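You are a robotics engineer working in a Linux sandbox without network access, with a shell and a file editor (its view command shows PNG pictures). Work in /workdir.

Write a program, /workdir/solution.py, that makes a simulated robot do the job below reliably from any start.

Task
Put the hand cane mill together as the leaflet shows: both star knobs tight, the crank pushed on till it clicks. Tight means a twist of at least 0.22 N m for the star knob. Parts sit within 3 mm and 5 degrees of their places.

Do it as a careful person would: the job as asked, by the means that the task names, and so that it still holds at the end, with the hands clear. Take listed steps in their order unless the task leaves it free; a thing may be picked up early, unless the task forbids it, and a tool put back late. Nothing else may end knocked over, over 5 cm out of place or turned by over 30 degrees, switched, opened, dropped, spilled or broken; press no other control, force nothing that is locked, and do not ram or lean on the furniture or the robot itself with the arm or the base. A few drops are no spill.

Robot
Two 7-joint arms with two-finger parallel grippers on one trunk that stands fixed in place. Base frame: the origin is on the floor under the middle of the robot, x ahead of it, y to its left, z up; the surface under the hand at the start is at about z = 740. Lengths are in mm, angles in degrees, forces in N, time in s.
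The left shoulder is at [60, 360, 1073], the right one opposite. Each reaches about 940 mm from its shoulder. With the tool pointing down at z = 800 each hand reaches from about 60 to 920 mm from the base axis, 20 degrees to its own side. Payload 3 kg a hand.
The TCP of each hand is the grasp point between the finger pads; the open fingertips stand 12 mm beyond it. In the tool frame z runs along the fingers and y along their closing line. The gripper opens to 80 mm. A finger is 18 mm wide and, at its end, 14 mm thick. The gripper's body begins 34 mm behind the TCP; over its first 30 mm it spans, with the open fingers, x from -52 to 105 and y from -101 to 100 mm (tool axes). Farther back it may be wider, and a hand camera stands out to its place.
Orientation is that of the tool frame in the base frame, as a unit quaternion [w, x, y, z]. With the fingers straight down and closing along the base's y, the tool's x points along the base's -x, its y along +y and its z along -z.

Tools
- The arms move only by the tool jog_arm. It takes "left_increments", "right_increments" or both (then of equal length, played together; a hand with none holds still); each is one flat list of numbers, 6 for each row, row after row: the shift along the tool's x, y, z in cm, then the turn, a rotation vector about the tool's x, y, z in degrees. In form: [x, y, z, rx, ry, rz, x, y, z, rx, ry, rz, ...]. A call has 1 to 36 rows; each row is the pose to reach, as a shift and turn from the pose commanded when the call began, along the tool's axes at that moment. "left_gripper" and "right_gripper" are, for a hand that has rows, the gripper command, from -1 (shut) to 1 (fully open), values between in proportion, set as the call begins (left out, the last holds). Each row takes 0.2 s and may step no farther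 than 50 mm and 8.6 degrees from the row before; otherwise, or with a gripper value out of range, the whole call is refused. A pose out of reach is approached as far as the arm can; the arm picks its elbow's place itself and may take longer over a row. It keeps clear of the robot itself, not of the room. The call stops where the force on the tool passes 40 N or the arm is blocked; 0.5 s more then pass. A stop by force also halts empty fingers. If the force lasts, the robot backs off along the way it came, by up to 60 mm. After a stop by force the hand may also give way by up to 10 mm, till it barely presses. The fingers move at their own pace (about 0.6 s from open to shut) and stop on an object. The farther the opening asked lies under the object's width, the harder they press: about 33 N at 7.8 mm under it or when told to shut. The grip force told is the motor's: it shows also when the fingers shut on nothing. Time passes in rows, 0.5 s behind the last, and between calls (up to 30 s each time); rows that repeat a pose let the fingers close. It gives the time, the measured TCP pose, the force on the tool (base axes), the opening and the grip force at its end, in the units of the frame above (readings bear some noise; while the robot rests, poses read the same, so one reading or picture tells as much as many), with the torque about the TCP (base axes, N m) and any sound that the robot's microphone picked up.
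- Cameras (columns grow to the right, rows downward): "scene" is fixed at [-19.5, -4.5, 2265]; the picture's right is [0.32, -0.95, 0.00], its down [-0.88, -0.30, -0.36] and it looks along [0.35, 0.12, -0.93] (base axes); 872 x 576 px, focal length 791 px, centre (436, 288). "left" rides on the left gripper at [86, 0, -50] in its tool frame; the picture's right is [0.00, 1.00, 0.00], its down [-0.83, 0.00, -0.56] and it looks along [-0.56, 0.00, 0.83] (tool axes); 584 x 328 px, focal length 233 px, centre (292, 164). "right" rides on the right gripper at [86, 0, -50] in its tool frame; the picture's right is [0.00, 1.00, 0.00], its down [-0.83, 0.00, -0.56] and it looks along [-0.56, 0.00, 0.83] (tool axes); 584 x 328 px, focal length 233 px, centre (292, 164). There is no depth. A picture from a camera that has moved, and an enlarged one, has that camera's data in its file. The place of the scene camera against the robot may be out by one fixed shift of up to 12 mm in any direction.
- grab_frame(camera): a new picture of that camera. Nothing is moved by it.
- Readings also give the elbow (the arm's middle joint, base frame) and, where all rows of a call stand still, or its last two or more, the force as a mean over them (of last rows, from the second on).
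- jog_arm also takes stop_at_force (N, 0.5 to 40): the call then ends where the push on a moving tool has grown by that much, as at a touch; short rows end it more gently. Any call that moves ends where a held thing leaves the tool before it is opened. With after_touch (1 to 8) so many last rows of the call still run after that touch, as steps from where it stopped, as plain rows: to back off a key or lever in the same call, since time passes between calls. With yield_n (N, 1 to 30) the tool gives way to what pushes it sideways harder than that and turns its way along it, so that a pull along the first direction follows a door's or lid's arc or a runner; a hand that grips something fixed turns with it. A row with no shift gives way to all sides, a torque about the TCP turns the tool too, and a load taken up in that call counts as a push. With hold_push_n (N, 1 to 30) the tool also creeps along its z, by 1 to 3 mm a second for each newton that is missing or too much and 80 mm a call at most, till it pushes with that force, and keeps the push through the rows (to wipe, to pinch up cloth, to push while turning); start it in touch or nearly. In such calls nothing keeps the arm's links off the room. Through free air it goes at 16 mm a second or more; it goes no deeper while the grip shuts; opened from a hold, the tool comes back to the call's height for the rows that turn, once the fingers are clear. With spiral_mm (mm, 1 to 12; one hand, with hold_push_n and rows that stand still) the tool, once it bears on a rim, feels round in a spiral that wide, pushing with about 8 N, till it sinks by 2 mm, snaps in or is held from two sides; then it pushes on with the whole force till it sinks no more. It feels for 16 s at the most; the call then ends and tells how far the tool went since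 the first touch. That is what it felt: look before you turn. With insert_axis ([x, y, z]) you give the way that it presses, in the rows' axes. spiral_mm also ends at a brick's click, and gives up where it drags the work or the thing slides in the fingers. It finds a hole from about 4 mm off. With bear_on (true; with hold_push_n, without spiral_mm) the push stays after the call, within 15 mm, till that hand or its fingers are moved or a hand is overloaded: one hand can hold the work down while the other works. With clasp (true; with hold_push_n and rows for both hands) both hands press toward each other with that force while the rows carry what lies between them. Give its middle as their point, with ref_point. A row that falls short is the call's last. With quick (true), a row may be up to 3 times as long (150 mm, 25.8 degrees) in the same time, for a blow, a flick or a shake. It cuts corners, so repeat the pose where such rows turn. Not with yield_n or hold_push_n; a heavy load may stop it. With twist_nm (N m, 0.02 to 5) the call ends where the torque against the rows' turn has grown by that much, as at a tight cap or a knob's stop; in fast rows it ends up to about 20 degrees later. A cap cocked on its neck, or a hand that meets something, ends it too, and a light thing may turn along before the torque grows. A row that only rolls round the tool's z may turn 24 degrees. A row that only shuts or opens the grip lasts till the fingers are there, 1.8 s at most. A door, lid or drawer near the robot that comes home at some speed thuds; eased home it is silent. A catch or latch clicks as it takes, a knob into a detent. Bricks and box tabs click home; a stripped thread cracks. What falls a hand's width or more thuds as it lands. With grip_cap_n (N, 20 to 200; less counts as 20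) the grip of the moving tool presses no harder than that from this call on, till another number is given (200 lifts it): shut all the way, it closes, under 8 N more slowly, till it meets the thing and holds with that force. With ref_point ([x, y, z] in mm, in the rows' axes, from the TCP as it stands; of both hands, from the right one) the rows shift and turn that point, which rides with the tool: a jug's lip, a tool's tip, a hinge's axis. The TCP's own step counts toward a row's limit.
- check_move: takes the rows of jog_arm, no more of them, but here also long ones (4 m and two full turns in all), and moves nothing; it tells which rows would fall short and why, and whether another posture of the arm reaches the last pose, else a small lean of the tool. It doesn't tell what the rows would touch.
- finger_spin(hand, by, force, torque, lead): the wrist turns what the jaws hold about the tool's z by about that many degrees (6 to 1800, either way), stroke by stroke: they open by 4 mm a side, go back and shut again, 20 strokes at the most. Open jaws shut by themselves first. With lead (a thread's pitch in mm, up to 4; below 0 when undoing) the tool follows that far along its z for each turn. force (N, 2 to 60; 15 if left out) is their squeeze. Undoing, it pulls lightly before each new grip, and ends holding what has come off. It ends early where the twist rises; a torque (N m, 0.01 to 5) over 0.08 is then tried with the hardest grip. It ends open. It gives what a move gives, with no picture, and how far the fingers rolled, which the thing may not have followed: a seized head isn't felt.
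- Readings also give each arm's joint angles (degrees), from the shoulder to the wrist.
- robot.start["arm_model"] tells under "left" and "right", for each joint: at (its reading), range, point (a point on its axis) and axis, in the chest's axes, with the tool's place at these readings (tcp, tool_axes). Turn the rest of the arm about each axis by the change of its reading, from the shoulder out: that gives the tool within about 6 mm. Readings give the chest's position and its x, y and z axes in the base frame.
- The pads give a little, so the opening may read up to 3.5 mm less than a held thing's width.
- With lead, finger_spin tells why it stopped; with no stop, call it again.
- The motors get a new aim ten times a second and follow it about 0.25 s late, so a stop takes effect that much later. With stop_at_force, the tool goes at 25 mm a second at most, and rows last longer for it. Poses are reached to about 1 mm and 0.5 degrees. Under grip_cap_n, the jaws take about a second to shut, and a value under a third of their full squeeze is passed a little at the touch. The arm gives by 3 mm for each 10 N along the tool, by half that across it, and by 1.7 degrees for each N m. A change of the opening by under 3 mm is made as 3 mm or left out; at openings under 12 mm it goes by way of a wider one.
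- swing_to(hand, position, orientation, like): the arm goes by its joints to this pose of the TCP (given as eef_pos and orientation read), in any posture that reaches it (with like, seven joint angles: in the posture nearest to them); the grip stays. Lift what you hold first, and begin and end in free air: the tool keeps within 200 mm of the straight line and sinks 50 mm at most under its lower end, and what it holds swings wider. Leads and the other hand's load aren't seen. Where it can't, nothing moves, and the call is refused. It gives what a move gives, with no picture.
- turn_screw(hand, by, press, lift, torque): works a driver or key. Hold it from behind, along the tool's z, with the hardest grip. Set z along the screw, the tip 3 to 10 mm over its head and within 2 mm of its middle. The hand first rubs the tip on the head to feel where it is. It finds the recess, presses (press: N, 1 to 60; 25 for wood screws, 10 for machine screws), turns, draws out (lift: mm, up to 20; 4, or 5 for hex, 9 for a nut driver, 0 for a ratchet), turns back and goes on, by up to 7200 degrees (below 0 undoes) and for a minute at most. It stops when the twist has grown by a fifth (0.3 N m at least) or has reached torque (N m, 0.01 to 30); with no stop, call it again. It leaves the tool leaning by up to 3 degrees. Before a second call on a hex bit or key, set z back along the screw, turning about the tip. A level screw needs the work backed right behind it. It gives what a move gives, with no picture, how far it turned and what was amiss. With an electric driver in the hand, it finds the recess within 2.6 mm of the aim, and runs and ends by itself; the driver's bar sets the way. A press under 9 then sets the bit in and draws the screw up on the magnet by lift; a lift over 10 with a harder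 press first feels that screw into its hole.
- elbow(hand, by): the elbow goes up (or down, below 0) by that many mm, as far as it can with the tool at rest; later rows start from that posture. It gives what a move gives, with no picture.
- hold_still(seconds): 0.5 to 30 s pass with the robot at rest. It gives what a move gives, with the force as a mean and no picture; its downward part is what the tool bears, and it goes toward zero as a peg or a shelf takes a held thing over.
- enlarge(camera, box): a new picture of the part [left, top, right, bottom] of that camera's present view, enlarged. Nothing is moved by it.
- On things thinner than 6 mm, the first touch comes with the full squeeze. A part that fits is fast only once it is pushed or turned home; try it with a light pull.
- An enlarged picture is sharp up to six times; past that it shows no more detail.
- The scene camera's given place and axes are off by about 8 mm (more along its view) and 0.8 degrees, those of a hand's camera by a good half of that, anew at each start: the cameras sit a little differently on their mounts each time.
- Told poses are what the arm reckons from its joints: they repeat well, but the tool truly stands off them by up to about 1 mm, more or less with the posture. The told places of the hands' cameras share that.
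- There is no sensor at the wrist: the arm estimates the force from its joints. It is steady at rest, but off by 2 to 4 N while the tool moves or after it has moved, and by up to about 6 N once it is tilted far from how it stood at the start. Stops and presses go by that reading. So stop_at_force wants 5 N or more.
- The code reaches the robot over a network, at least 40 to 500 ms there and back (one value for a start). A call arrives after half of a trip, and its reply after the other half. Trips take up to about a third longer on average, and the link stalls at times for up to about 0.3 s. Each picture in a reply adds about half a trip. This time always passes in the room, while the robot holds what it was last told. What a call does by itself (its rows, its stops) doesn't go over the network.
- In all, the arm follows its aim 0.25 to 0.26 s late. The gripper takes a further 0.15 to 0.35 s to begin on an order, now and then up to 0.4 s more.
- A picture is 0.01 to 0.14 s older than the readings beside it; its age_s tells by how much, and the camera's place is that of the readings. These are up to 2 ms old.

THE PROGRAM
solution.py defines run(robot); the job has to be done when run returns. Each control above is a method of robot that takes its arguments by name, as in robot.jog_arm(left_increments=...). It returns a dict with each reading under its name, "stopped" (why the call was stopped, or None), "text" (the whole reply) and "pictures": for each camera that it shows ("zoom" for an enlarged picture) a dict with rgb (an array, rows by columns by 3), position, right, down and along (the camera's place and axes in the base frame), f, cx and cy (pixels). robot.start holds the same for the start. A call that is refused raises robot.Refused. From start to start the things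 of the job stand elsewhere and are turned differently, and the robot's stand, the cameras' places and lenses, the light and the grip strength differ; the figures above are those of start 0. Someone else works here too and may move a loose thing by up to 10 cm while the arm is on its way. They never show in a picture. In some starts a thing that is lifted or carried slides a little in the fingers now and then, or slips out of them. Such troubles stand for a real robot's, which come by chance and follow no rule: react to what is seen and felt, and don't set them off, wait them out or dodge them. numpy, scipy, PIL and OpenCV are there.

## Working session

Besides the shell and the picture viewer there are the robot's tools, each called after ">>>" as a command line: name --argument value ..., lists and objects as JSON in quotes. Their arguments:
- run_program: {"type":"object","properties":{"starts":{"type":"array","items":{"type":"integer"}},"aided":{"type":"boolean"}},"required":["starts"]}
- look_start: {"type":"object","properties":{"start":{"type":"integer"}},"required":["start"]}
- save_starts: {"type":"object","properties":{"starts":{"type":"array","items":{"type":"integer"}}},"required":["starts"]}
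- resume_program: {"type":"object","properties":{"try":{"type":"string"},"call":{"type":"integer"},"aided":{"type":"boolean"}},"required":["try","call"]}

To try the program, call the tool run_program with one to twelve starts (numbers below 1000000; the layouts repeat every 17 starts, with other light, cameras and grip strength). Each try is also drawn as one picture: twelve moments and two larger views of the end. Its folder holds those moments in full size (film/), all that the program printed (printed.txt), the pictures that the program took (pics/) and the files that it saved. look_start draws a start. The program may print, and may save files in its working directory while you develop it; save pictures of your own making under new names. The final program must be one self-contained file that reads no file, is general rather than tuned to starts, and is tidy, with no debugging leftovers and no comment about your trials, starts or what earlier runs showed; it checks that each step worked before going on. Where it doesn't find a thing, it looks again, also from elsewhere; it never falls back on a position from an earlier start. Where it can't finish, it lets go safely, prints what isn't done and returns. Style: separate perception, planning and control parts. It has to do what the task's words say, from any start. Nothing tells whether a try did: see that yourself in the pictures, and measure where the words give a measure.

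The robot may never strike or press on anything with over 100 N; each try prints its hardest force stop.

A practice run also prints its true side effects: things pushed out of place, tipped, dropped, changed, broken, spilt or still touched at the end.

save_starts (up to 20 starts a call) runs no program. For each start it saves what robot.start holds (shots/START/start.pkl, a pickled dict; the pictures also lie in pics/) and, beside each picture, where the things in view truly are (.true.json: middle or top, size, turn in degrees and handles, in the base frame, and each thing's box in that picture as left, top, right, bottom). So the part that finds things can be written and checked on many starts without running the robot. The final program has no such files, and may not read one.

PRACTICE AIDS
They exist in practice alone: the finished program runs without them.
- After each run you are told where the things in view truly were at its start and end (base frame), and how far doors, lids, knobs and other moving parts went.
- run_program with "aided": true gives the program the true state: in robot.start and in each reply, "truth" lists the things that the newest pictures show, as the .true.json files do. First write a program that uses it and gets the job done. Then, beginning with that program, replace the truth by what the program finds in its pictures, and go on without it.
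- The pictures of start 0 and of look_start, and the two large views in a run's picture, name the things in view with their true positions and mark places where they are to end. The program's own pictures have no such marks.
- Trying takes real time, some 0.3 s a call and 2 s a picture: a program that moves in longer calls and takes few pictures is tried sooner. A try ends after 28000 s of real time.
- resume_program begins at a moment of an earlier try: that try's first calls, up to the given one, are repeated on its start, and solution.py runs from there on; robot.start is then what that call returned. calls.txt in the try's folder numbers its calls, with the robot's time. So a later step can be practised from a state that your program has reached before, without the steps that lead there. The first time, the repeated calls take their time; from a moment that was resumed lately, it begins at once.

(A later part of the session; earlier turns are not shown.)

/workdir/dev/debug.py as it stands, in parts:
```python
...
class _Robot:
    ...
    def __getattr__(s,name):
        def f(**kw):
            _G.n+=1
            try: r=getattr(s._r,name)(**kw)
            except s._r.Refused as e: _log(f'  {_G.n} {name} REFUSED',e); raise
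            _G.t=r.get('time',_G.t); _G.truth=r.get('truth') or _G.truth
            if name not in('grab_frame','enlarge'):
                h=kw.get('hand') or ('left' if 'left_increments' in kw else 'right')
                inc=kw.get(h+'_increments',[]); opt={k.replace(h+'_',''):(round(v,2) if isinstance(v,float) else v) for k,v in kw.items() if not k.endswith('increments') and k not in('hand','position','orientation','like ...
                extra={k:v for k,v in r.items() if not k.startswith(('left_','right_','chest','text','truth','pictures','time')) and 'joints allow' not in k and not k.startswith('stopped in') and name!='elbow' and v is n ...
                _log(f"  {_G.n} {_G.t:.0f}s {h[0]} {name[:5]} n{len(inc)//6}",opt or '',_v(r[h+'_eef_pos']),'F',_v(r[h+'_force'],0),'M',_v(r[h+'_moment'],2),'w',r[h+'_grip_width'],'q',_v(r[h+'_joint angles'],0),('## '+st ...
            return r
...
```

```bash
cd /workdir && grep -h -A1 "identify star k.*0.4[345]\]" runs/0[345][0-7]*/log.txt | grep -v "^  [0-9]\|^--" | cut -c1-130 | head -20; grep -h "PLAN star knob.*MOVE" runs/0[345][0-7]*/log.txt runs/0[34][89]*/log.txt | cut -c1-120 | grep -v "w 32.5 lean 0"| head -20; sed -n '/^def knob_shape/,/^def /p' src/10_shapes.py; awk '/STEP 9/{exit} 1' runs/058_start96/log.txt | grep -v "^  [0-9]" | grep "SETBACK\|TEST\|PLAN.*MOVE\|STEP\|identify" | cut -c1-150 | tail -22; grep "force on the tool\|40 N" runs/058_start96/log.txt | cut -c1-220
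```

```text
PLAN star knob right MOVE from [845 -9] to [630 -60 740] cost 7+6 w 32.5 lean 30
PLAN star knob left MOVE from [695 -75] to [540 -180 740] cost 4+3 w 32.5 lean 6
PLAN star knob right MOVE from [665 -54] to [600 -210 740] cost 4+4 w 32.5 lean 12
PLAN star knob right MOVE from [563 88] to [510 -60 740] cost 9+6 w 32.5 lean 30
PLAN star knob right MOVE from [844 -9] to [630 -60 740] cost 7+6 w 32.5 lean 30
PLAN star knob left MOVE from [692 -75] to [540 -180 740] cost 3+3 w 32.5 lean 6
PLAN star knob right MOVE from [663 -54] to [600 -210 740] cost 4+4 w 32.5 lean 12
PLAN star knob left MOVE from [563 88] to [510 -60 740] cost 9+9 w 32.5 lean 53
PLAN star knob right MOVE from [563 88] to [510 -60 740] cost 10+6 w 32.5 lean 29
PLAN star knob right MOVE from [563 88] to [510 -60 740] cost 11+5 w 32.5 lean 23
PLAN star knob right MOVE from [728 -1] to [540 -150 740] cost 3+3 w 32.5 lean 6
PLAN star knob left MOVE from [692 -76] to [540 -180 740] cost 3+3 w 32.5 lean 6
PLAN star knob right MOVE from [667 -54] to [600 -210 740] cost 4+4 w 32.5 lean 12
PLAN star knob left MOVE from [564 87] to [510 -60 740] cost 11+9 w 32.5 lean 54
PLAN star knob right MOVE from [730 -1] to [570 -180 740] cost 3+3 w 32.5 lean 6
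PLAN star knob right MOVE from [846 -9] to [630 -60 740] cost 7+6 w 32.5 lean 30
PLAN star knob right MOVE from [845 -10] to [630 -60 740] cost 7+6 w 32.5 lean 30
PLAN star knob left MOVE from [694 -74] to [540 -180 740] cost 3+3 w 32.5 lean 6
PLAN star knob left MOVE from [563 88] to [510 -60 740] cost 11+9 w 32.5 lean 54
PLAN star knob right MOVE from [663 -54] to [600 -210 740] cost 4+4 w 32.5 lean 12
def knob_shape():
    outline = [(0, 0), (12.5, 7.2), (16.4, 3.7), (18, 1.4)]
    levels = [(0.88, 13), (1, 16.6), (1, 24.6), (0.86, 28)]
    lobe = Piece([(x * size, y * size * side, z) for x, y in outline for side in SIDES for size, z in levels], "black")
    return Shape([rod(9.1, 0, 13, "black"), *[lobe.moved(turn(z=30 + 60 * k)) for k in range(6)]], 1.2)


def cover_shape():
identify short  [660 497 776] True short  0.43 [652 421 776] up [0.00 -0.00 1.00] truth-est [0.2 1.0 0.2] tilt 90 <26>
TEST RELEASE short roller 5 14
!! SETBACK the short roller was let go (test)
identify short  [638 373 790] True short  0.38 [652 300 766] up [0.00 0.15 0.99] truth-est [-0.3 0.9 3.1] tilt 99 <29>
==== STEP 4 tall bearing block call 309 t 588.7
==== STEP 5 long roller call 368 t 699.3
!! SETBACK the long roller slipped out of the fingers
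identify long r [744 487 776] True long r 0.37 [733 398 776] up [0.00 0.00 1.00] truth-est [0.6 1.1 0.2] tilt 90 <43>
==== STEP 6 pinned bearing block call 419 t 815.0
identify pinned [655 477 748] False <49>
identify pinned [675 418 802] False <50>
identify pinned [513 305 934] False <51>
identify pinned [602 332 778] False <53>
identify pinned [586 315 796] False <54>
identify pinned [365 -137 754] True pinned 0.54 [359 -144 755] up [-0.00 0.00 1.00] truth-est [0.5 -0.0 0.0] tilt 0 <55>
==== STEP 7 rubber buffer call 578 t 1201.3
==== STEP 8 bridge plate call 632 t 1313.9
TEST RELEASE bridge plate 4 12
!! SETBACK the bridge plate was let go (test)
identify bridge [646 15 745] True bridge 0.51 [647 14 745] up [0.00 -0.00 1.00] truth-est [22.2 48.6 218.9] tilt 0 <73>
PLAN bridge plate left MOVE from [647 14] to [390 -150 740] cost 15+15 w 58 lean 36
identify bridge [390 -150 745] True bridge 0.53 [391 -150 745] up [-0.00 -0.00 1.00] truth-est [0.3 0.2 -0.1] tilt 180 <76>
  1076 2483s r jog_a n17 {'stop_at_force': 8.0} [449.7 -269.8 776.5] F [1 -0 1] M [-0.20 -0.07 -0.04] w 11.2 q [19 17 -4 154 6 9 -66] ## {'stopped': 'stopped in row 17 (right hand): the force on the tool passed its limit
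  1077 2484s r jog_a n1 {'gripper': 0.35} [449.6 -269.8 776.6] F [1 -0 2] M [-0.18 0.00 -0.05] w 54.1 q [19 17 -4 154 6 8 -66] ## {'stops so far': '1, the hardest at 40 N'}
  1078 2486s r jog_a n4  [449.6 -270.1 839.1] F [0 -1 -0] M [0.02 -0.14 0.06] w 54.1 q [20 5 -7 156 2 19 -64] ## {'stops so far': '1, the hardest at 40 N'}
  1079 2489s r jog_a n11  [450.2 -269.5 1079.7] F [3 -0 -0] M [-0.25 0.15 -0.15] w 54.1 q [19 -26 -6 144 -3 62 -60] ## {'stops so far': '1, the hardest at 40 N'}
  1080 2493s r swing n0  [99.4 -690.2 1133.0] F [2 1 3] M [-0.34 0.03 0.03] w 54.1 q [-82 -42 -1 147 -1 74 -22] ## {'stops so far': '1, the hardest at 40 N'}
  1081 2494s r jog_a n1 {'gripper': 1.0} [100.2 -689.9 1133.3] F [2 1 3] M [-0.33 0.05 0.01] w 80.0 q [-81 -42 -1 147 -1 74 -22] ## {'stops so far': '1, the hardest at 40 N'}
  1082 2498s r swing n0  [480.6 -59.8 1341.0] F [2 -1 2] M [-0.06 -0.21 0.11] w 80.0 q [42 -26 2 121 -40 53 -121] ## {'stops so far': '1, the hardest at 40 N'}
  1095 2513s r jog_a n12  [482.5 -60.6 1080.0] F [2 -0 -2] M [-0.11 -0.01 -0.12] w 80.0 q [47 -6 -11 124 -2 62 -144] ## {'stops so far': '1, the hardest at 40 N'}
  1096 2517s r swing n0  [99.9 -689.8 1133.2] F [2 1 0] M [-0.19 -0.11 -0.04] w 80.0 q [-81 -42 -1 147 -1 74 -22] ## {'stops so far': '1, the hardest at 40 N'}
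  1097 2519s l jog_a n1 {'gripper': 1.0} [99.9 689.9 1133.4] F [0 1 -1] M [-0.09 0.39 -0.20] w 80.0 q [-82 -42 -1 147 -1 74 -22] ## {'stops so far': '1, the hardest at 40 N'}
  1098 2523s l swing n0  [482.9 298.9 1341.8] F [-1 1 1] M [-0.13 0.21 -0.38] w 80.0 q [12 -47 -1 140 -14 39 -163] ## {'stops so far': '1, the hardest at 40 N'}
  1109 2536s l jog_a n12  [482.3 298.4 1079.7] F [1 1 -1] M [-0.06 0.43 -0.07] w 80.0 q [18 -22 -9 140 -4 62 -169] ## {'stops so far': '1, the hardest at 40 N'}
  1110 2541s l swing n0  [99.3 689.9 1133.2] F [0 -0 -0] M [0.12 0.37 -0.19] w 80.0 q [-82 -42 -1 147 -1 74 -22] ## {'stops so far': '1, the hardest at 40 N'}
  1111 2544s r swing n0  [452.9 -281.9 1080.5] F [1 -1 -0] M [-0.11 -0.15 -0.14] w 80.0 q [10 -26 1 144 1 62 32] ## {'stops so far': '1, the hardest at 40 N'}
  1112 2547s r jog_a n11 {'gripper': 1.0} [452.8 -283.5 863.5] F [1 1 4] M [-0.34 -0.13 -0.17] w 80.0 q [10 0 2 156 0 24 31] ## {'stops so far': '1, the hardest at 40 N'}
  1115 2552s r jog_a n16 {'gripper': 1.0} [459.9 -295.1 864.3] F [1 0 1] M [-0.38 -0.02 0.05] w 80.0 q [8 0 1 156 0 24 -60] ## {'stops so far': '1, the hardest at 40 N'}
  1118 2557s r jog_a n17 {'gripper': 1.0} [472.1 -289.1 864.2] F [1 1 2] M [-0.37 -0.19 -0.11] w 80.0 q [6 2 4 153 -1 25 -149] ## {'stops so far': '1, the hardest at 40 N'}
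  1121 2562s r jog_a n10  [472.1 -289.0 1080.2] F [1 -0 -0] M [-0.17 0.03 0.05] w 80.0 q [8 -23 2 141 1 62 -150] ## {'stops so far': '1, the hardest at 40 N'}
  1122 2566s r swing n0  [99.6 -689.6 1133.4] F [3 -0 -1] M [-0.22 0.02 -0.04] w 80.0 q [-81 -42 -2 147 -1 74 -22] ## {'stops so far': '1, the hardest at 40 N'}
  1123 2571s l swing n0  [380.6 -99.1 1080.7] F [0 -1 -0] M [0.10 0.31 -0.11] w 80.0 q [45 2 10 115 -0 63 55] ## {'stops so far': '1, the hardest at 40 N'}
  1124 2574s l jog_a n13 {'gripper': 0.32} [461.1 -284.0 835.7] F [-0 -0 -1] M [0.08 0.26 -0.16] w 53.1 q [52 55 8 69 -8 57 62] ## {'stops so far': '1, the hardest at 40 N'}
  1127 2579s l jog_a n15 {'stop_at_force': 8.0} [462.4 -285.1 772.1] F [0 -1 0] M [0.12 0.25 0.12] w 53.1 q [53 62 8 65 -9 53 62] ## {'stops so far': '1, the hardest at 40 N'}
  1128 2581s l jog_a n1 {'grip_cap_n': 200, 'gripper': -1.0} [462.4 -285.0 771.6] F [0 -1 0] M [0.13 0.23 0.13] w 32.0 q [53 62 8 65 -9 53 62] ## {'stops so far': '1, the hardest at 40 N'}
  1129 2582s l jog_a n5  [462.1 -284.9 836.7] F [1 1 -2] M [-0.17 0.44 -0.31] w 32.0 q [53 56 8 68 -8 57 61] ## {'stops so far': '1, the hardest at 40 N'}
  1130 2587s l jog_a n20  [539.3 -150.1 818.8] F [0 -1 -1] M [0.03 0.33 -0.08] w 32.0 q [24 49 28 89 -28 49 -57] ## {'stops so far': '1, the hardest at 40 N'}
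  1134 2594s l jog_a n17 {'stop_at_force': 8.0} [540.4 -150.5 772.2] F [-0 -0 1] M [-0.03 0.17 -0.13] w 32.0 q [44 50 3 88 -3 41 -71] ## {'stops so far': '1, the hardest at 40 N'}
  1135 2595s l jog_a n1 {'gripper': 0.32} [540.5 -150.5 772.4] F [0 -0 1] M [-0.07 0.26 -0.06] w 53.1 q [44 50 3 88 -3 41 -72] ## {'stops so far': '1, the hardest at 40 N'}
  1136 2596s l jog_a n4  [539.8 -149.6 838.5] F [0 0 -1] M [-0.02 0.39 -0.16] w 53.1 q [45 43 2 90 -2 47 -72] ## {'stops so far': '1, the hardest at 40 N'}
  1137 2600s l jog_a n12  [443.6 -46.9 1079.7] F [1 1 1] M [-0.17 0.22 -0.18] w 53.1 q [42 2 5 115 -0 63 -73] ## {'stops so far': '1, the hardest at 40 N'}
  1138 2604s l swing n0  [100.0 689.8 1132.7] F [2 -0 1] M [0.01 0.43 -0.27] w 53.1 q [-82 -42 -1 147 -1 74 -23] ## {'stops so far': '1, the hardest at 40 N'}
  1139 2605s r jog_a n1 {'gripper': 1.0} [99.9 -689.8 1133.0] F [2 1 0] M [-0.37 0.34 0.04] w 80.0 q [-81 -42 -2 147 -1 74 -22] ## {'stops so far': '1, the hardest at 40 N'}
  1140 2609s r swing n0  [481.0 -60.1 1341.5] F [3 -4 2] M [0.09 0.14 0.26] w 80.0 q [42 -26 2 121 -40 52 -121] ## {'stops so far': '1, the hardest at 40 N'}
  1142 2616s r jog_a n24 {'gripper': 1.0} [521.6 -124.1 996.9] F [0 -0 -1] M [-0.21 -0.21 -0.12] w 80.0 q [24 6 3 120 2 65 10] ## {'stops so far': '1, the hardest at 40 N'}
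  1143 2620s r jog_a n18 {'gripper': 1.0} [531.8 -144.4 864.4] F [-2 -1 -0] M [-0.10 -0.31 0.00] w 80.0 q [23 15 2 134 -0 31 61] ## {'stops so far': '1, the hardest at 40 N'}
  1146 2626s r jog_a n24 {'gripper': 1.0} [546.6 -154.3 864.1] F [3 -1 1] M [-0.20 0.04 -0.18] w 80.0 q [-1 18 23 132 -14 33 -95] ## {'stops so far': '1, the hardest at 40 N'}
  1147 2628s r jog_a n4 {'gripper': 1.0} [548.2 -156.5 865.1] F [2 -1 1] M [-0.27 -0.05 0.08] w 80.0 q [-4 18 26 131 -14 33 -110] ## {'stops so far': '1, the hardest at 40 N'}
  1151 2633s r jog_a n16 {'gripper': 1.0} [533.9 -158.1 865.0] F [0 0 -1] M [-0.31 -0.09 -0.06] w 80.0 q [10 15 13 134 -6 31 -26] ## {'stops so far': '1, the hardest at 40 N'}
  1154 2639s r jog_a n8 {'gripper': 0.38} [541.1 -149.0 836.4] F [1 -0 0] M [-0.15 0.02 0.11] w 55.0 q [15 20 8 132 -6 28 -2] ## {'stops so far': '1, the hardest at 40 N'}
  1157 2643s r jog_a n15 {'stop_at_force': 8.0} [540.4 -150.6 771.7] F [2 0 1] M [-0.19 0.17 -0.14] w 55.0 q [16 29 6 131 -9 21 -0] ## {'stops so far': '1, the hardest at 40 N'}
  1158 2645s r jog_a n1 {'grip_cap_n': 200, 'gripper': -1.0} [540.4 -150.4 772.2] F [1 1 1] M [-0.31 0.16 -0.25] w 33.0 q [16 29 6 131 -9 21 -0] ## {'stops so far': '1, the hardest at 40 N'}
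  1159 2647s r jog_a n5  [540.3 -150.0 836.9] F [2 -0 1] M [-0.22 0.06 -0.01] w 33.0 q [14 20 8 132 -6 28 -2] ## {'stops so far': '1, the hardest at 40 N'}
  1160 2650s r jog_a n13  [390.3 -150.0 818.9] F [1 1 2] M [-0.42 -0.14 -0.06] w 33.0 q [8 8 21 157 -12 16 -48] ## {'stops so far': '1, the hardest at 40 N'}
  1163 2655s r jog_a n17 {'stop_at_force': 8.0} [390.1 -150.0 772.6] F [1 0 0] M [-0.21 0.06 -0.13] w 32.6 q [16 18 11 154 -24 9 -39] ## {'stops so far': '1, the hardest at 40 N'}
  1164 2657s r jog_a n1 {'gripper': 0.38} [390.1 -150.0 772.7] F [1 0 0] M [-0.18 0.05 -0.14] w 54.7 q [16 18 11 154 -24 9 -39] ## {'stops so far': '1, the hardest at 40 N'}
  1165 2658s r jog_a n4  [389.9 -150.8 838.5] F [1 0 -0] M [-0.26 -0.17 -0.09] w 54.7 q [5 4 26 158 -5 19 -54] ## {'stops so far': '1, the hardest at 40 N'}
  1166 2661s r jog_a n11  [388.7 -150.9 1079.9] F [1 0 1] M [-0.35 -0.01 -0.04] w 54.7 q [10 -31 21 146 12 63 -67] ## {'stops so far': '1, the hardest at 40 N'}
  1167 2664s r swing n0  [99.7 -690.2 1132.5] F [2 0 -0] M [-0.26 0.14 0.03] w 54.7 q [-82 -42 -1 147 -1 74 -22] ## {'stops so far': '1, the hardest at 40 N'}
  1168 2666s r jog_a n1 {'gripper': 1.0} [99.8 -689.8 1132.7] F [2 0 -0] M [-0.34 0.15 0.03] w 79.7 q [-82 -42 -1 147 -1 74 -22] ## {'stops so far': '1, the hardest at 40 N'}
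  1169 2670s r swing n0  [480.3 -60.0 1341.1] F [2 -4 -0] M [-0.04 -0.27 0.13] w 79.7 q [42 -26 2 121 -40 52 -122] ## {'stops so far': '1, the hardest at 40 N'}
  1171 2676s r jog_a n24 {'gripper': 1.0} [389.2 -143.5 995.7] F [1 2 2] M [-0.48 -0.16 0.11] w 79.7 q [23 -19 10 150 6 53 14] ## {'stops so far': '1, the hardest at 40 N'}
  1172 2680s r jog_a n13 {'gripper': 1.0} [380.2 -150.5 865.0] F [3 0 0] M [-0.28 0.09 -0.02] w 79.7 q [18 -3 15 160 2 23 32] ## {'stops so far': '1, the hardest at 40 N'}
  1175 2684s r jog_a n16 {'gripper': 1.0} [390.6 -160.3 864.8] F [2 1 1] M [-0.45 0.16 0.03] w 79.7 q [21 -2 10 159 2 24 -61] ## {'stops so far': '1, the hardest at 40 N'}
  1178 2689s r jog_a n16 {'gripper': 1.0} [400.1 -150.0 864.9] F [2 1 0] M [-0.39 0.11 -0.07] w 79.7 q [22 -0 9 157 -1 24 -148] ## {'stops so far': '1, the hardest at 40 N'}
  1181 2694s r jog_a n10  [399.6 -148.8 1079.3] F [1 1 0] M [-0.26 0.22 0.06] w 79.7 q [24 -26 7 144 3 62 -151] ## {'stops so far': '1, the hardest at 40 N'}
  1182 2698s r swing n0  [100.1 -690.1 1132.8] F [1 -0 0] M [-0.24 -0.18 -0.08] w 79.7 q [-81 -42 -2 147 -1 74 -22] ## {'stops so far': '1, the hardest at 40 N'}
  1183 2703s l swing n0  [381.1 -99.4 1080.2] F [2 1 -1] M [-0.04 0.49 -0.34] w 53.1 q [46 2 10 115 -0 63 56] ## {'stops so far': '1, the hardest at 40 N'}
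  1184 2706s l jog_a n11 {'gripper': 0.38} [391.3 -149.7 836.7] F [0 0 0] M [0.01 0.38 -0.08] w 56.0 q [48 30 9 115 -7 36 62] ## {'stops so far': '1, the hardest at 40 N'}
  1187 2711s l jog_a n15 {'stop_at_force': 8.0} [392.1 -149.7 772.1] F [0 -1 1] M [0.02 0.32 -0.15] w 56.0 q [50 38 7 112 -9 30 63] ## {'stops so far': '1, the hardest at 40 N'}
  1188 2713s l jog_a n1 {'grip_cap_n': 200, 'gripper': -1.0} [393.1 -149.7 775.9] F [-0 3 9] M [0.14 0.46 -0.28] w 13.1 q [50 38 7 112 -9 31 63] ## {'stops so far': '1, the hardest at 40 N'}
  1189 2714s l jog_a n5  [392.4 -148.6 837.4] F [1 -1 -2] M [0.14 0.40 -0.42] w 11.8 q [48 30 8 114 -7 36 62] ## {'stops so far': '1, the hardest at 40 N'}
  1190 2719s l jog_a n21  [540.1 -180.8 818.8] F [0 0 -0] M [-0.22 0.32 -0.23] w 11.8 q [28 53 27 82 -28 52 -57] ## {'stops so far': '1, the hardest at 40 N'}
  1194 2726s l jog_a n16 {'stop_at_force': 8.0} [540.6 -180.6 776.9] F [-0 0 0] M [0.01 0.14 -0.06] w 11.5 q [33 56 20 80 -22 48 -60] ## {'stopped': "stopped in row 16 (left hand): TOUCH", 'stops so far': '1, the hardest
  1195 2727s l jog_a n1 {'gripper': 0.38} [540.1 -179.9 777.3] F [0 -0 -0] M [0.18 0.09 -0.03] w 55.4 q [33 56 20 80 -22 48 -60] ## {'stops so far': '1, the hardest at 40 N'}
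  1196 2728s l jog_a n4  [540.7 -180.0 838.5] F [-0 0 0] M [-0.07 0.21 -0.36] w 55.4 q [32 50 22 82 -21 52 -61] ## {'stops so far': '1, the hardest at 40 N'}
  1197 2732s l jog_a n13  [431.4 -57.4 1079.3] F [1 -1 0] M [0.16 0.42 -0.17] w 55.4 q [17 2 31 115 -1 63 -71] ## {'stops so far': '1, the hardest at 40 N'}
  1198 2736s l swing n0  [99.6 689.8 1133.5] F [1 1 -0] M [0.03 0.34 -0.14] w 55.4 q [-82 -42 -1 147 -1 74 -22] ## {'stops so far': '1, the hardest at 40 N'}
  1199 2737s r jog_a n1 {'gripper': 1.0} [100.1 -690.0 1133.1] F [3 1 1] M [-0.27 0.11 -0.04] w 79.7 q [-81 -42 -2 147 -1 74 -22] ## {'stops so far': '1, the hardest at 40 N'}
  1200 2741s r swing n0  [481.1 -60.0 1341.2] F [3 -2 1] M [0.11 -0.14 -0.12] w 79.7 q [41 -26 2 121 -40 52 -121] ## {'stops so far': '1, the hardest at 40 N'}
  1203 2748s r jog_a n27 {'gripper': 1.0} [548.6 -183.5 864.6] F [1 -1 1] M [0.02 0.09 0.03] w 79.7 q [39 16 -19 134 9 32 -157] ## {'stops so far': '1, the hardest at 40 N'}
< truncated lines 120-246 >
... [0.08 -0.12 -0.20] w 55.0 q [16 26 -7 121 5 33 -55] ## {'stops so far': '3, the hardest at 40 N'}
  1447 3248s r jog_a n11  [611.6 -274.4 1080.4] F [2 -0 -1] M [0.05 0.02 -0.13] w 55.0 q [16 1 -8 116 0 63 -52] ## {'stops so far': '3, the hardest at 40 N'}
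  1448 3252s r swing n0  [99.8 -689.6 1132.8] F [-1 0 -0] M [-0.19 -0.10 0.12] w 55.0 q [-82 -42 -1 147 -1 74 -22] ## {'stops so far': '3, the hardest at 40 N'}
  1449 3253s r jog_a n1 {'gripper': 1.0} [100.1 -689.6 1132.8] F [-1 0 -0] M [-0.17 -0.10 0.14] w 80.0 q [-81 -42 -1 147 -1 74 -22] ## {'stops so far': '3, the hardest at 40 N'}
  1450 3258s r swing n0  [480.9 -60.5 1340.8] F [1 -3 3] M [0.13 0.15 0.12] w 80.0 q [41 -26 2 121 -40 53 -121] ## {'stops so far': '3, the hardest at 40 N'}
  1453 3263s r jog_a n16 {'gripper': 1.0} [591.6 -234.6 992.5] F [3 -3 1] M [0.02 -0.02 0.11] w 80.0 q [53 -2 -40 143 -10 14 -198] ## {'stops so far': '3, the hardest at 40 N'}
  1457 3270s r jog_a n24 {'gripper': 1.0} [611.0 -256.4 904.3] F [0 2 1] M [-0.37 -0.15 0.06] w 80.0 q [53 25 -44 118 19 53 -56] ## {'stops so far': '3, the hardest at 40 N'}
  1458 3273s r jog_a n14 {'gripper': 1.0} [621.5 -266.2 864.7] F [1 0 2] M [-0.23 -0.19 0.20] w 80.0 q [60 34 -51 121 39 43 4] ## {'stops so far': '3, the hardest at 40 N'}
  1462 3281s r jog_a n24 {'gripper': 1.0} [636.8 -278.5 864.6] F [1 -0 -1] M [-0.13 0.02 0.09] w 80.0 q [7 23 1 120 -1 37 -120] ## {'stops so far': '3, the hardest at 40 N'}
  1465 3288s r jog_a n12 {'gripper': 0.32} [637.9 -280.5 836.3] F [1 0 1] M [-0.28 -0.08 -0.13] w 53.1 q [17 27 -9 120 7 34 -73] ## {'stops so far': '3, the hardest at 40 N'}
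  1468 3292s r jog_a n15 {'stop_at_force': 8.0} [637.8 -281.6 772.0] F [1 -1 3] M [-0.09 0.02 -0.07] w 53.1 q [15 35 -7 118 9 27 -72] ## {'stops so far': '3, the hardest at 40 N'}
  1469 3294s r jog_a n1 {'grip_cap_n': 200, 'gripper': -1.0} [637.9 -280.9 775.3] F [-2 0 9] M [-0.09 0.01 -0.03] w 13.4 q [15 35 -7 118 9 27 -72] ## {'stops so far': '3, the hardest at 40 N'}
  1470 3296s r jog_a n5  [638.1 -281.1 836.5] F [1 -0 1] M [-0.15 0.07 0.11] w 12.8 q [18 27 -10 120 8 34 -71] ## {'stops so far': '3, the hardest at 40 N'}
  1471 3298s r jog_a n9  [480.0 -269.3 818.8] F [2 -1 1] M [-0.01 0.13 -0.20] w 11.8 q [22 12 -8 150 6 18 -67] ## {'stops so far': '3, the hardest at 40 N'}
  1474 3303s r jog_a n17 {'stop_at_force': 8.0} [479.6 -270.5 776.9] F [-1 -2 2] M [0.09 -0.16 0.08] w 11.8 q [19 20 -5 149 9 12 -70] ## {'stopped': "stopped in row 17 (right hand): TOUCH", 'stops so far': '3, the hardes
  1475 3305s r jog_a n1 {'gripper': 0.32} [479.6 -270.5 776.9] F [-0 -1 1] M [0.09 -0.17 0.08] w 53.1 q [19 20 -5 149 9 12 -70] ## {'stops so far': '3, the hardest at 40 N'}
  1476 3307s r jog_a n4  [480.5 -269.1 838.7] F [0 0 1] M [-0.06 0.00 -0.19] w 53.1 q [22 8 -9 150 3 22 -65] ## {'stops so far': '3, the hardest at 40 N'}
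  1477 3310s r jog_a n11  [479.6 -268.6 1080.3] F [1 0 2] M [-0.04 0.10 0.02] w 53.1 q [21 -21 -8 139 -3 62 -60] ## {'stops so far': '3, the hardest at 40 N'}
  1478 3313s r swing n0  [100.1 -689.7 1132.9] F [2 0 1] M [-0.26 -0.24 -0.04] w 53.1 q [-81 -42 -1 147 -1 74 -22] ## {'stops so far': '3, the hardest at 40 N'}
  1479 3315s r jog_a n1 {'gripper': 1.0} [100.2 -689.7 1133.0] F [1 -0 0] M [-0.18 -0.27 -0.05] w 80.0 q [-81 -42 -1 147 -1 74 -22] ## {'stops so far': '3, the hardest at 40 N'}
  1480 3319s r swing n0  [480.8 -60.5 1340.4] F [3 -5 2] M [0.44 0.03 0.25] w 80.0 q [42 -26 1 121 -40 53 -121] ## {'stops so far': '3, the hardest at 40 N'}
  1483 3326s r jog_a n24 {'gripper': 1.0} [485.6 -208.7 1003.1] F [-0 1 0] M [-0.19 -0.26 0.10] w 80.0 q [18 -4 1 131 0 67 2] ## {'stops so far': '3, the hardest at 40 N'}
  1484 3331s r jog_a n20 {'gripper': 1.0} [474.5 -263.3 865.5] F [2 -0 1] M [-0.07 0.01 0.02] w 80.0 q [9 3 4 152 -1 25 63] ## {'stops so far': '3, the hardest at 40 N'}
  1487 3335s r jog_a n16 {'gripper': 1.0} [472.0 -276.7 865.4] F [2 -0 1] M [0.05 0.08 -0.06] w 80.0 q [5 2 7 153 -0 25 -29] ## {'stops so far': '3, the hardest at 40 N'}
  1490 3340s r jog_a n17 {'gripper': 1.0} [487.2 -277.6 864.5] F [1 0 -1] M [-0.35 -0.01 -0.17] w 80.0 q [0 4 10 150 -2 26 -119] ## {'stops so far': '3, the hardest at 40 N'}
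  1493 3346s r jog_a n10  [487.1 -277.2 1079.8] F [0 3 -0] M [-0.35 -0.18 0.02] w 80.0 q [2 -20 9 138 3 61 -123] ## {'stops so far': '3, the hardest at 40 N'}
  1494 3349s r swing n0  [99.6 -689.9 1133.2] F [1 0 0] M [-0.19 -0.26 -0.11] w 80.0 q [-82 -42 -1 147 -1 74 -22] ## {'stops so far': '3, the hardest at 40 N'}
  1495 3354s l swing n0  [380.7 -99.1 1080.3] F [2 1 2] M [-0.04 0.44 -0.19] w 52.8 q [49 2 6 115 -0 63 55] ## {'stops so far': '3, the hardest at 40 N'}
  1496 3357s l jog_a n13 {'gripper': 0.35} [490.7 -271.6 836.3] F [2 -0 0] M [-0.23 0.26 -0.30] w 52.8 q [54 56 2 66 -2 57 56] ## {'stops so far': '3, the hardest at 40 N'}
  1499 3362s l jog_a n15 {'stop_at_force': 8.0} [491.7 -273.8 771.6] F [0 1 2] M [-0.22 0.13 -0.05] w 52.8 q [55 64 2 62 -2 54 57] ## {'stops so far': '3, the hardest at 40 N'}
  1500 3364s l jog_a n1 {'grip_cap_n': 200, 'gripper': -1.0} [491.6 -273.8 771.5] F [-0 1 2] M [-0.21 0.11 -0.05] w 32.6 q [55 64 2 62 -2 54 57] ## {'stops so far': '3, the hardest at 40 N'}
  1501 3366s l jog_a n5  [491.1 -273.3 836.5] F [1 0 -0] M [-0.10 0.30 -0.28] w 32.6 q [55 57 2 66 -2 58 57] ## {'stops so far': '3, the hardest at 40 N'}
  1502 3370s l jog_a n21  [510.7 -120.1 818.8] F [2 0 0] M [-0.09 0.52 -0.26] w 32.6 q [26 42 23 101 -23 42 -59] ## {'stops so far': '3, the hardest at 40 N'}
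  1505 3375s l jog_a n17 {'stop_at_force': 8.0} [510.1 -120.0 772.8] F [1 1 1] M [-0.16 0.27 -0.03] w 32.6 q [27 47 21 99 -25 39 -58] ## {'stops so far': '3, the hardest at 40 N'}
  1506 3377s l jog_a n1 {'gripper': 0.35} [510.1 -119.9 772.7] F [1 1 1] M [-0.09 0.32 -0.08] w 53.4 q [27 47 21 100 -25 38 -58] ## {'stops so far': '3, the hardest at 40 N'}
  1507 3378s l jog_a n4  [510.1 -119.4 838.7] F [1 0 -1] M [-0.14 0.23 -0.26] w 53.4 q [25 39 24 101 -22 44 -60] ## {'stops so far': '3, the hardest at 40 N'}
  1508 3381s l jog_a n12  [444.0 -49.5 1080.4] F [0 -0 0] M [0.06 0.32 -0.34] w 53.4 q [14 2 34 115 -2 63 -72] ## {'stops so far': '3, the hardest at 40 N'}
  1509 3385s l swing n0  [100.0 689.8 1133.4] F [1 0 1] M [-0.04 0.38 -0.34] w 53.4 q [-82 -42 -1 147 -1 74 -22] ## {'stops so far': '3, the hardest at 40 N'}
  1510 3386s r jog_a n1 {'gripper': 1.0} [99.9 -690.0 1133.3] F [-1 0 1] M [-0.37 -0.28 0.04] w 80.0 q [-81 -42 -1 147 -1 74 -22] ## {'stops so far': '3, the hardest at 40 N'}
  1511 3390s r swing n0  [480.6 -61.0 1340.8] F [0 -4 2] M [0.24 0.00 0.31] w 80.0 q [42 -26 2 121 -40 53 -121] ## {'stops so far': '3, the hardest at 40 N'}
  1513 3397s r jog_a n25 {'gripper': 1.0} [498.7 -104.2 996.1] F [0 -0 1] M [-0.24 -0.12 0.06] w 80.0 q [25 3 4 124 3 62 16] ## {'stops so far': '3, the hardest at 40 N'}
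  1514 3401s r jog_a n17 {'gripper': 1.0} [501.4 -114.0 865.2] F [1 1 2] M [-0.33 -0.12 -0.05] w 80.0 q [24 13 4 136 -2 31 62] ## {'stops so far': '3, the hardest at 40 N'}
  1517 3407s r jog_a n24 {'gripper': 1.0} [516.5 -124.4 864.8] F [-0 0 2] M [-0.32 -0.14 0.09] w 80.0 q [1 16 25 134 -13 32 -96] ## {'stops so far': '3, the hardest at 40 N'}
  1518 3408s r jog_a n4 {'gripper': 1.0} [518.5 -125.2 864.7] F [0 -1 2] M [-0.04 -0.07 0.03] w 80.0 q [-1 16 27 134 -14 32 -110] ## {'stops so far': '3, the hardest at 40 N'}
  1522 3414s r jog_a n16 {'gripper': 1.0} [505.2 -128.9 865.4] F [2 2 2] M [-0.31 0.05 -0.05] w 80.0 q [12 13 14 137 -7 30 -25] ## {'stops so far': '3, the hardest at 40 N'}
  1525 3420s r jog_a n8 {'gripper': 0.32} [510.1 -120.5 836.2] F [0 0 2] M [-0.40 -0.09 0.02] w 53.1 q [18 18 9 135 -7 27 3] ## {'stops so far': '3, the hardest at 40 N'}
  1528 3424s r jog_a n15 {'stop_at_force': 8.0} [510.6 -119.2 772.2] F [3 1 2] M [-0.19 0.14 -0.14] w 53.1 q [20 28 7 133 -9 20 6] ## {'stops so far': '3, the hardest at 40 N'}
  1529 3426s r jog_a n1 {'grip_cap_n': 200, 'gripper': -1.0} [511.0 -119.4 773.7] F [1 0 6] M [-0.33 0.06 -0.14] w 30.7 q [20 28 7 133 -9 20 6] ## {'stops so far': '3, the hardest at 40 N'}
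  1530 3428s r jog_a n5  [510.5 -119.8 836.8] F [1 -0 -1] M [-0.09 0.02 -0.16] w 30.7 q [18 18 9 135 -6 27 3] ## {'stops so far': '3, the hardest at 40 N'}
  1531 3430s r jog_a n9  [540.3 -270.0 818.3] F [0 0 1] M [-0.30 -0.15 0.08] w 30.7 q [-2 18 11 139 -9 23 -43] ## {'stops so far': '3, the hardest at 40 N'}
  1534 3435s r jog_a n16 {'stop_at_force': 8.0} [540.7 -269.6 773.8] F [0 -0 4] M [-0.21 0.09 -0.06] w 30.7 q [0 26 8 137 -12 18 -41] ## {'stops so far': '3, the hardest at 40 N'}
  1535 3436s r jog_a n1 {'gripper': 0.32} [540.6 -269.6 772.6] F [1 0 1] M [-0.20 0.09 -0.09] w 52.8 q [0 26 8 137 -12 18 -40] ## {'stops so far': '3, the hardest at 40 N'}
  1536 3438s r jog_a n4  [539.7 -270.1 838.9] F [0 0 0] M [-0.28 -0.12 -0.19] w 52.8 q [-3 15 12 140 -7 26 -44] ## {'stops so far': '3, the hardest at 40 N'}
  1537 3441s r jog_a n11  [538.0 -269.1 1080.0] F [0 1 1] M [-0.29 -0.19 -0.15] w 52.8 q [-3 -11 13 130 2 61 -51] ## {'stops so far': '3, the hardest at 40 N'}
  1538 3444s r swing n0  [99.7 -690.0 1132.7] F [0 0 2] M [-0.26 -0.10 -0.03] w 52.8 q [-81 -42 -1 147 -1 74 -22] ## {'stops so far': '3, the hardest at 40 N'}
  1539 3446s r jog_a n1 {'gripper': 1.0} [99.8 -690.0 1133.1] F [0 0 2] M [-0.25 -0.14 -0.05] w 79.7 q [-81 -42 -2 147 -1 74 -22] ## {'stops so far': '3, the hardest at 40 N'}
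  1540 3450s r swing n0  [480.6 -60.2 1341.2] F [3 -2 1] M [-0.02 -0.01 0.02] w 79.7 q [41 -26 2 121 -40 52 -121] ## {'stops so far': '3, the hardest at 40 N'}
  1542 3457s r jog_a n28 {'gripper': 1.0} [550.0 -274.4 864.8] F [3 -1 1] M [-0.10 -0.01 0.07] w 79.7 q [35 14 -24 138 10 30 -157] ## {'stops so far': '3, the hardest at 40 N'}
  1545 3463s r jog_a n24 {'gripper': 1.0} [532.5 -266.9 864.3] F [1 -0 -0] M [-0.11 -0.04 -0.02] w 79.7 q [65 17 -51 140 26 31 -1] ## {'stops so far': '3, the hardest at 40 N'}
  1546 3465s r jog_a n4 {'gripper': 1.0} [530.2 -266.7 864.9] F [3 -0 0] M [-0.16 0.03 -0.19] w 79.7 q [68 18 -54 140 28 32 12] ## {'stops so far': '3, the hardest at 40 N'}
  1550 3471s r jog_a n16 {'gripper': 1.0} [537.0 -279.1 865.4] F [1 2 -0] M [-0.45 0.16 -0.02] w 79.7 q [41 12 -30 140 12 30 -68] ## {'stops so far': '3, the hardest at 40 N'}
  1554 3476s r jog_a n5 {'gripper': 0.3} [538.8 -270.6 836.4] F [2 -1 2] M [-0.16 0.10 0.02] w 51.8 q [40 17 -28 139 18 27 -77] ## {'stops so far': '3, the hardest at 40 N'}
  1558 3482s r jog_a n15 {'stop_at_force': 8.0} [539.5 -270.0 772.0] F [1 0 2] M [-0.23 -0.10 0.08] w 51.8 q [33 27 -18 137 27 19 -84] ## {'stops so far': '3, the hardest at 40 N'}
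  1559 3484s r jog_a n1 {'grip_cap_n': 200, 'gripper': -1.0} [539.6 -270.2 772.0] F [0 0 2] M [-0.22 -0.11 0.08] w 32.0 q [33 27 -18 137 27 19 -84] ## {'stops so far': '3, the hardest at 40 N'}
  1560 3486s r jog_a n5  [539.0 -269.5 837.2] F [0 1 -0] M [-0.34 -0.11 -0.05] w 32.0 q [39 17 -26 140 17 26 -77] ## {'stops so far': '3, the hardest at 40 N'}
  1561 3488s r jog_a n9  [630.2 -390.6 819.3] F [2 -1 0] M [-0.10 -0.16 -0.04] w 32.0 q [28 32 -30 121 28 34 -67] ## {'stops so far': '3, the hardest at 40 N'}
  1565 3494s r jog_a n17 {'stop_at_force': 8.0} [630.1 -390.5 772.6] F [1 -0 0] M [-0.31 -0.10 -0.06] w 32.0 q [19 36 -20 120 25 28 -65] ## {'stops so far': '3, the hardest at 40 N'}
  1566 3496s r jog_a n1 {'gripper': 0.3} [630.1 -390.4 772.2] F [0 -0 0] M [-0.35 -0.13 -0.05] w 51.8 q [19 36 -20 120 25 28 -65] ## {'stops so far': '3, the hardest at 40 N'}
  1567 3497s r jog_a n4  [629.6 -389.9 838.8] F [1 -1 -1] M [-0.19 -0.07 -0.09] w 51.8 q [22 27 -24 122 19 34 -61] ## {'stops so far': '3, the hardest at 40 N'}
  1568 3500s r jog_a n11  [619.2 -389.8 1080.2] F [2 -0 0] M [-0.19 -0.08 -0.23] w 51.8 q [26 2 -29 115 1 63 -49] ## {'stops so far': '3, the hardest at 40 N'}
  1569 3504s r swing n0  [100.1 -689.9 1133.2] F [1 -0 0] M [-0.17 0.00 -0.02] w 51.8 q [-81 -41 -1 147 -1 74 -22] ## {'stops so far': '3, the hardest at 40 N'}
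  1570 3505s r jog_a n1 {'gripper': 1.0} [100.1 -690.0 1133.1] F [1 -0 0] M [-0.18 -0.01 -0.02] w 80.0 q [-81 -41 -2 147 -1 74 -22] ## {'stops so far': '3, the hardest at 40 N'}
  1571 3510s r swing n0  [480.5 -60.5 1341.2] F [1 -4 2] M [0.06 -0.04 0.23] w 80.0 q [42 -26 1 121 -40 52 -121] ## {'stops so far': '3, the hardest at 40 N'}
  1573 3516s r jog_a n24 {'gripper': 1.0} [600.1 -262.5 1025.1] F [1 0 1] M [-0.13 -0.22 -0.10] w 80.0 q [16 12 -5 107 -1 77 -6] ## {'stops so far': '3, the hardest at 40 N'}
  1574 3521s r jog_a n22 {'gripper': 1.0} [625.8 -381.5 864.6] F [2 -1 2] M [-0.10 -0.02 0.00] w 80.0 q [14 22 -15 124 9 36 55] ## {'stops so far': '3, the hardest at 40 N'}
  1577 3527s r jog_a n24 {'gripper': 1.0} [633.7 -397.8 865.2] F [2 -2 1] M [0.00 0.13 -0.05] w 80.0 q [-16 23 12 122 -8 36 -100] ## {'stops so far': '3, the hardest at 40 N'}
  1578 3529s r jog_a n4 {'gripper': 1.0} [635.0 -399.4 864.7] F [0 -1 1] M [-0.04 -0.14 0.04] w 80.0 q [-19 23 15 122 -10 36 -114] ## {'stops so far': '3, the hardest at 40 N'}
  1581 3533s r jog_a n16 {'gripper': 1.0} [620.7 -394.4 864.9] F [2 1 1] M [-0.43 0.11 -0.06] w 80.0 q [-4 20 0 125 -0 35 -29] ## {'stops so far': '3, the hardest at 40 N'}
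  1584 3539s r jog_a n9 {'gripper': 0.38} [629.8 -389.7 837.1] F [2 -1 1] M [-0.09 -0.07 0.02] w 55.0 q [-9 25 6 123 -5 32 -60] ## {'stops so far': '3, the hardest at 40 N'}
  1587 3544s r jog_a n14 {'stop_at_force': 8.0} [629.4 -389.7 771.1] F [3 -0 2] M [-0.10 0.07 -0.04] w 55.0 q [-9 34 5 121 -7 25 -59] ## {'stops so far': '3, the hardest at 40 N'}
  1588 3546s r jog_a n1 {'grip_cap_n': 200, 'gripper': -1.0} [629.5 -389.7 772.0] F [2 -0 5] M [-0.01 0.02 0.02] w 33.0 q [-8 34 5 121 -7 26 -59] ## {'stops so far': '3, the hardest at 40 N'}
  1589 3547s r jog_a n5  [629.2 -390.4 836.3] F [1 -0 2] M [-0.11 -0.17 0.05] w 33.0 q [-10 25 6 123 -5 33 -60] ## {'stops so far': '3, the hardest at 40 N'}
  1590 3550s r jog_a n9  [479.6 -359.8 819.1] F [1 -1 3] M [-0.14 0.03 -0.09] w 33.0 q [-9 11 8 152 -5 17 -57] ## {'stops so far': '3, the hardest at 40 N'}
  1593 3555s r jog_a n17 {'stop_at_force': 8.0} [480.5 -359.8 772.5] F [2 -2 2] M [0.03 0.11 0.12] w 33.0 q [-6 20 5 150 -8 10 -54] ## {'stops so far': '3, the hardest at 40 N'}
  1594 3556s r jog_a n1 {'gripper': 0.38} [480.4 -359.8 772.4] F [2 -3 3] M [0.16 0.04 0.12] w 55.0 q [-6 20 5 150 -8 10 -54] ## {'stops so far': '3, the hardest at 40 N'}
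  1595 3558s r jog_a n4  [479.8 -359.6 839.2] F [3 -0 2] M [-0.09 0.00 0.04] w 55.0 q [-9 7 9 152 -4 21 -57] ## {'stops so far': '3, the hardest at 40 N'}
  1596 3561s r jog_a n11  [479.4 -359.8 1079.6] F [-0 -1 -1] M [-0.15 0.04 0.06] w 55.0 q [-8 -23 7 141 3 62 -62] ## {'stops so far': '3, the hardest at 40 N'}
  1597 3564s r swing n0  [98.8 -689.8 1133.0] F [1 -2 -0] M [0.05 -0.01 -0.05] w 55.0 q [-82 -42 -2 147 -1 74 -22] ## {'stops so far': '3, the hardest at 40 N'}
```

```bash
cd /workdir && sed -i "s/and 'joints allow' not in k/and 'joints allow' not in k and k!='stops so far'/" dev/debug.py; cat > dev/tl.sh <<'E'
# tl.sh RUN_START STEP N : events of a step
awk "/STEP $2 /{p=1} p" /workdir/runs/$1/log.txt | grep -v "^  [0-9]\|^remeas\|^touch_up" | sed 's/truth-est/te/; s/\([0-9]\.[0-9][0-9]\)[0-9]*/\1/g' | cut -c1-125 | head -${3:-20}
E
bash dev/tl.sh 058_start93 8 12; echo; bash dev/tl.sh 058_start84 11 24; echo; bash dev/tl.sh 058_start89 3 16
```

```text
==== STEP 8 bridge plate call 473 t 853.4
PLAN bridge plate left seat from [759 112] to [592 193 894] cost 3+0 w 58 lean 0
inspect bridge  0.46 [-1.2 -0.2 -0.0 0.0 0.0 0.1] te [0.3 -1.0 -0.1] tilt 0 <61>
TEST RELEASE bridge plate 5 12
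!! SETBACK the bridge plate was let go (test)
refresh scene new bridge plate [705 133 759] 0.50 up [-0.0 -0.0 1.0] te [1.9 -0.7 -7.1] tilt 15
identify bridge [705 132 759] True bridge 0.74 [707 132 750] up [-0.00 -0.26 0.97] te [-0.2 -0.3 2.0] tilt 15 <62>
!! SETBACK the bridge plate lies where no hand can get at it
refresh scene new bridge plate [705 133 759] 0.50 up [-0.0 -0.0 1.0] te [1.9 -0.7 -7.1] tilt 15
identify bridge [705 132 759] True bridge 0.73 [707 132 750] up [0.00 -0.26 0.97] te [-0.2 -0.2 1.9] tilt 15 <63>
!! SETBACK the bridge plate lies where no hand can get at it
refresh scene new bridge plate [705 133 759] 0.50 up [-0.0 -0.0 1.0] te [1.9 -0.7 -7.1] tilt 15

==== STEP 11 crank call 789 t 1729.1
PLAN crank right seat from [567 -91] to [556 90 861] cost 4+0 w 7 lean 17
inspect crank  0.56 [-0.9 0.4 -0.0 -0.0 -0.0 0.5]  <91>
TEST RELEASE crank 4 10
!! SETBACK the crank was let go (test)
leads crank ['[642 -69 796]', '[465 -322 820]', '[728 -22 748]'] <92>
identify crank [642 -69 796] True crank 0.53 [610 -36 780] up [-0.18 -0.98 -0.01]  <93>
PLAN crank right MOVE from [575 3] to [470 -99 742] cost 4+4 w 14 lean 2
inspect crank  0.58 [-0.3 0.1 0.1 -0.1 -0.4 -0.0]  <94>
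held crank 0.72 [-1.0 -0.0 -2.9 0.3 -4.8 0.5]  <95>
identify crank [488 -196 786] True crank 0.52 [480 -151 779] up [-0.18 -0.98 0.01]  <96>
PLAN crank left MOVE from [471 -100] to [351 -249 742] cost 4+4 w 14 lean 2
inspect crank  0.62 [1.0 -0.2 0.1 0.0 0.1 -0.0]  <97>
held crank 0.32 [-0.0 0.0 -0.3 0.0 0.0 0.2]  <98>
identify crank [368 -346 786] True crank 0.59 [361 -299 779] up [-0.18 -0.98 0.00]  <99>
PLAN crank left MOVE from [351 -248] to [476 -141 742] cost 4+4 w 14 lean 2
inspect crank  0.42 [1.2 -0.2 -0.4 0.0 0.1 -0.0]  <100>
held crank 0.47 [-0.2 -0.0 -0.2 -0.0 0.6 0.0]  <101>
identify crank [540 -215 786] True crank 0.52 [510 -178 780] up [-0.18 -0.98 0.00]  <102>
PLAN crank left MOVE from [475 -139] to [350 -219 742] cost 4+4 w 14 lean 2
inspect crank  0.62 [0.7 -0.1 -0.1 0.1 0.5 -0.0]  <103>
held crank 0.43 [-0.1 0.1 -0.2 0.0 -0.0 0.1]  <104>
identify crank [369 -315 786] True crank 0.59 [361 -270 779] up [-0.18 -0.98 0.00]  <105>
PLAN crank left MOVE from [350 -219] to [475 -111 742] cost 4+4 w 14 lean 2

==== STEP 3 short roller call 174 t 306.2
identify short  [655 476 776] True short  0.39 [654 398 776] up [-0.00 -0.00 1.00] te [0.2 0.6 0.2] tilt 90 <22>
PLAN short roller left seat from [654 389] to [533 164 812] cost 2+0 w 43.6 lean 0
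inspect short   0.48 [0.2 -0.2 0.0 0.0 0.0 -0.0] te [-0.0 0.8 0.2] tilt 90 <23>
TEST RELEASE short roller 2 13
!! SETBACK the short roller was let go (test)
refresh scene new short roller [676 403 776] 0.38 up [-0.0 0.0 1.0] te [-2.3 -2.5 8.2] tilt 90
identify short  [682 479 776] True short  0.39 [674 399 784] up [-0.00 0.01 1.00] te [-0.2 0.8 -0.1] tilt 90 <24>
PLAN short roller left seat from [673 389] to [533 164 812] cost 13+0 w 43.6 lean 0
inspect short   0.40 [0.1 0.0 -0.0 0.0 0.0 0.0] te [-0.3 0.8 -0.1] tilt 90 <25>
PLAN long roller left MOVE from [735 387] to [448 482 769] cost 24+15 w 43.6 lean 30
!! SETBACK the place is out of the arm's reach
PLAN long roller left MOVE from [735 387] to [451 483 769] cost 25+15 w 43.6 lean 30
!! SETBACK the place is out of the arm's reach
PLAN long roller left MOVE from [735 387] to [448 482 769] cost 26+15 w 43.6 lean 30
!! SETBACK the place is out of the arm's reach
```

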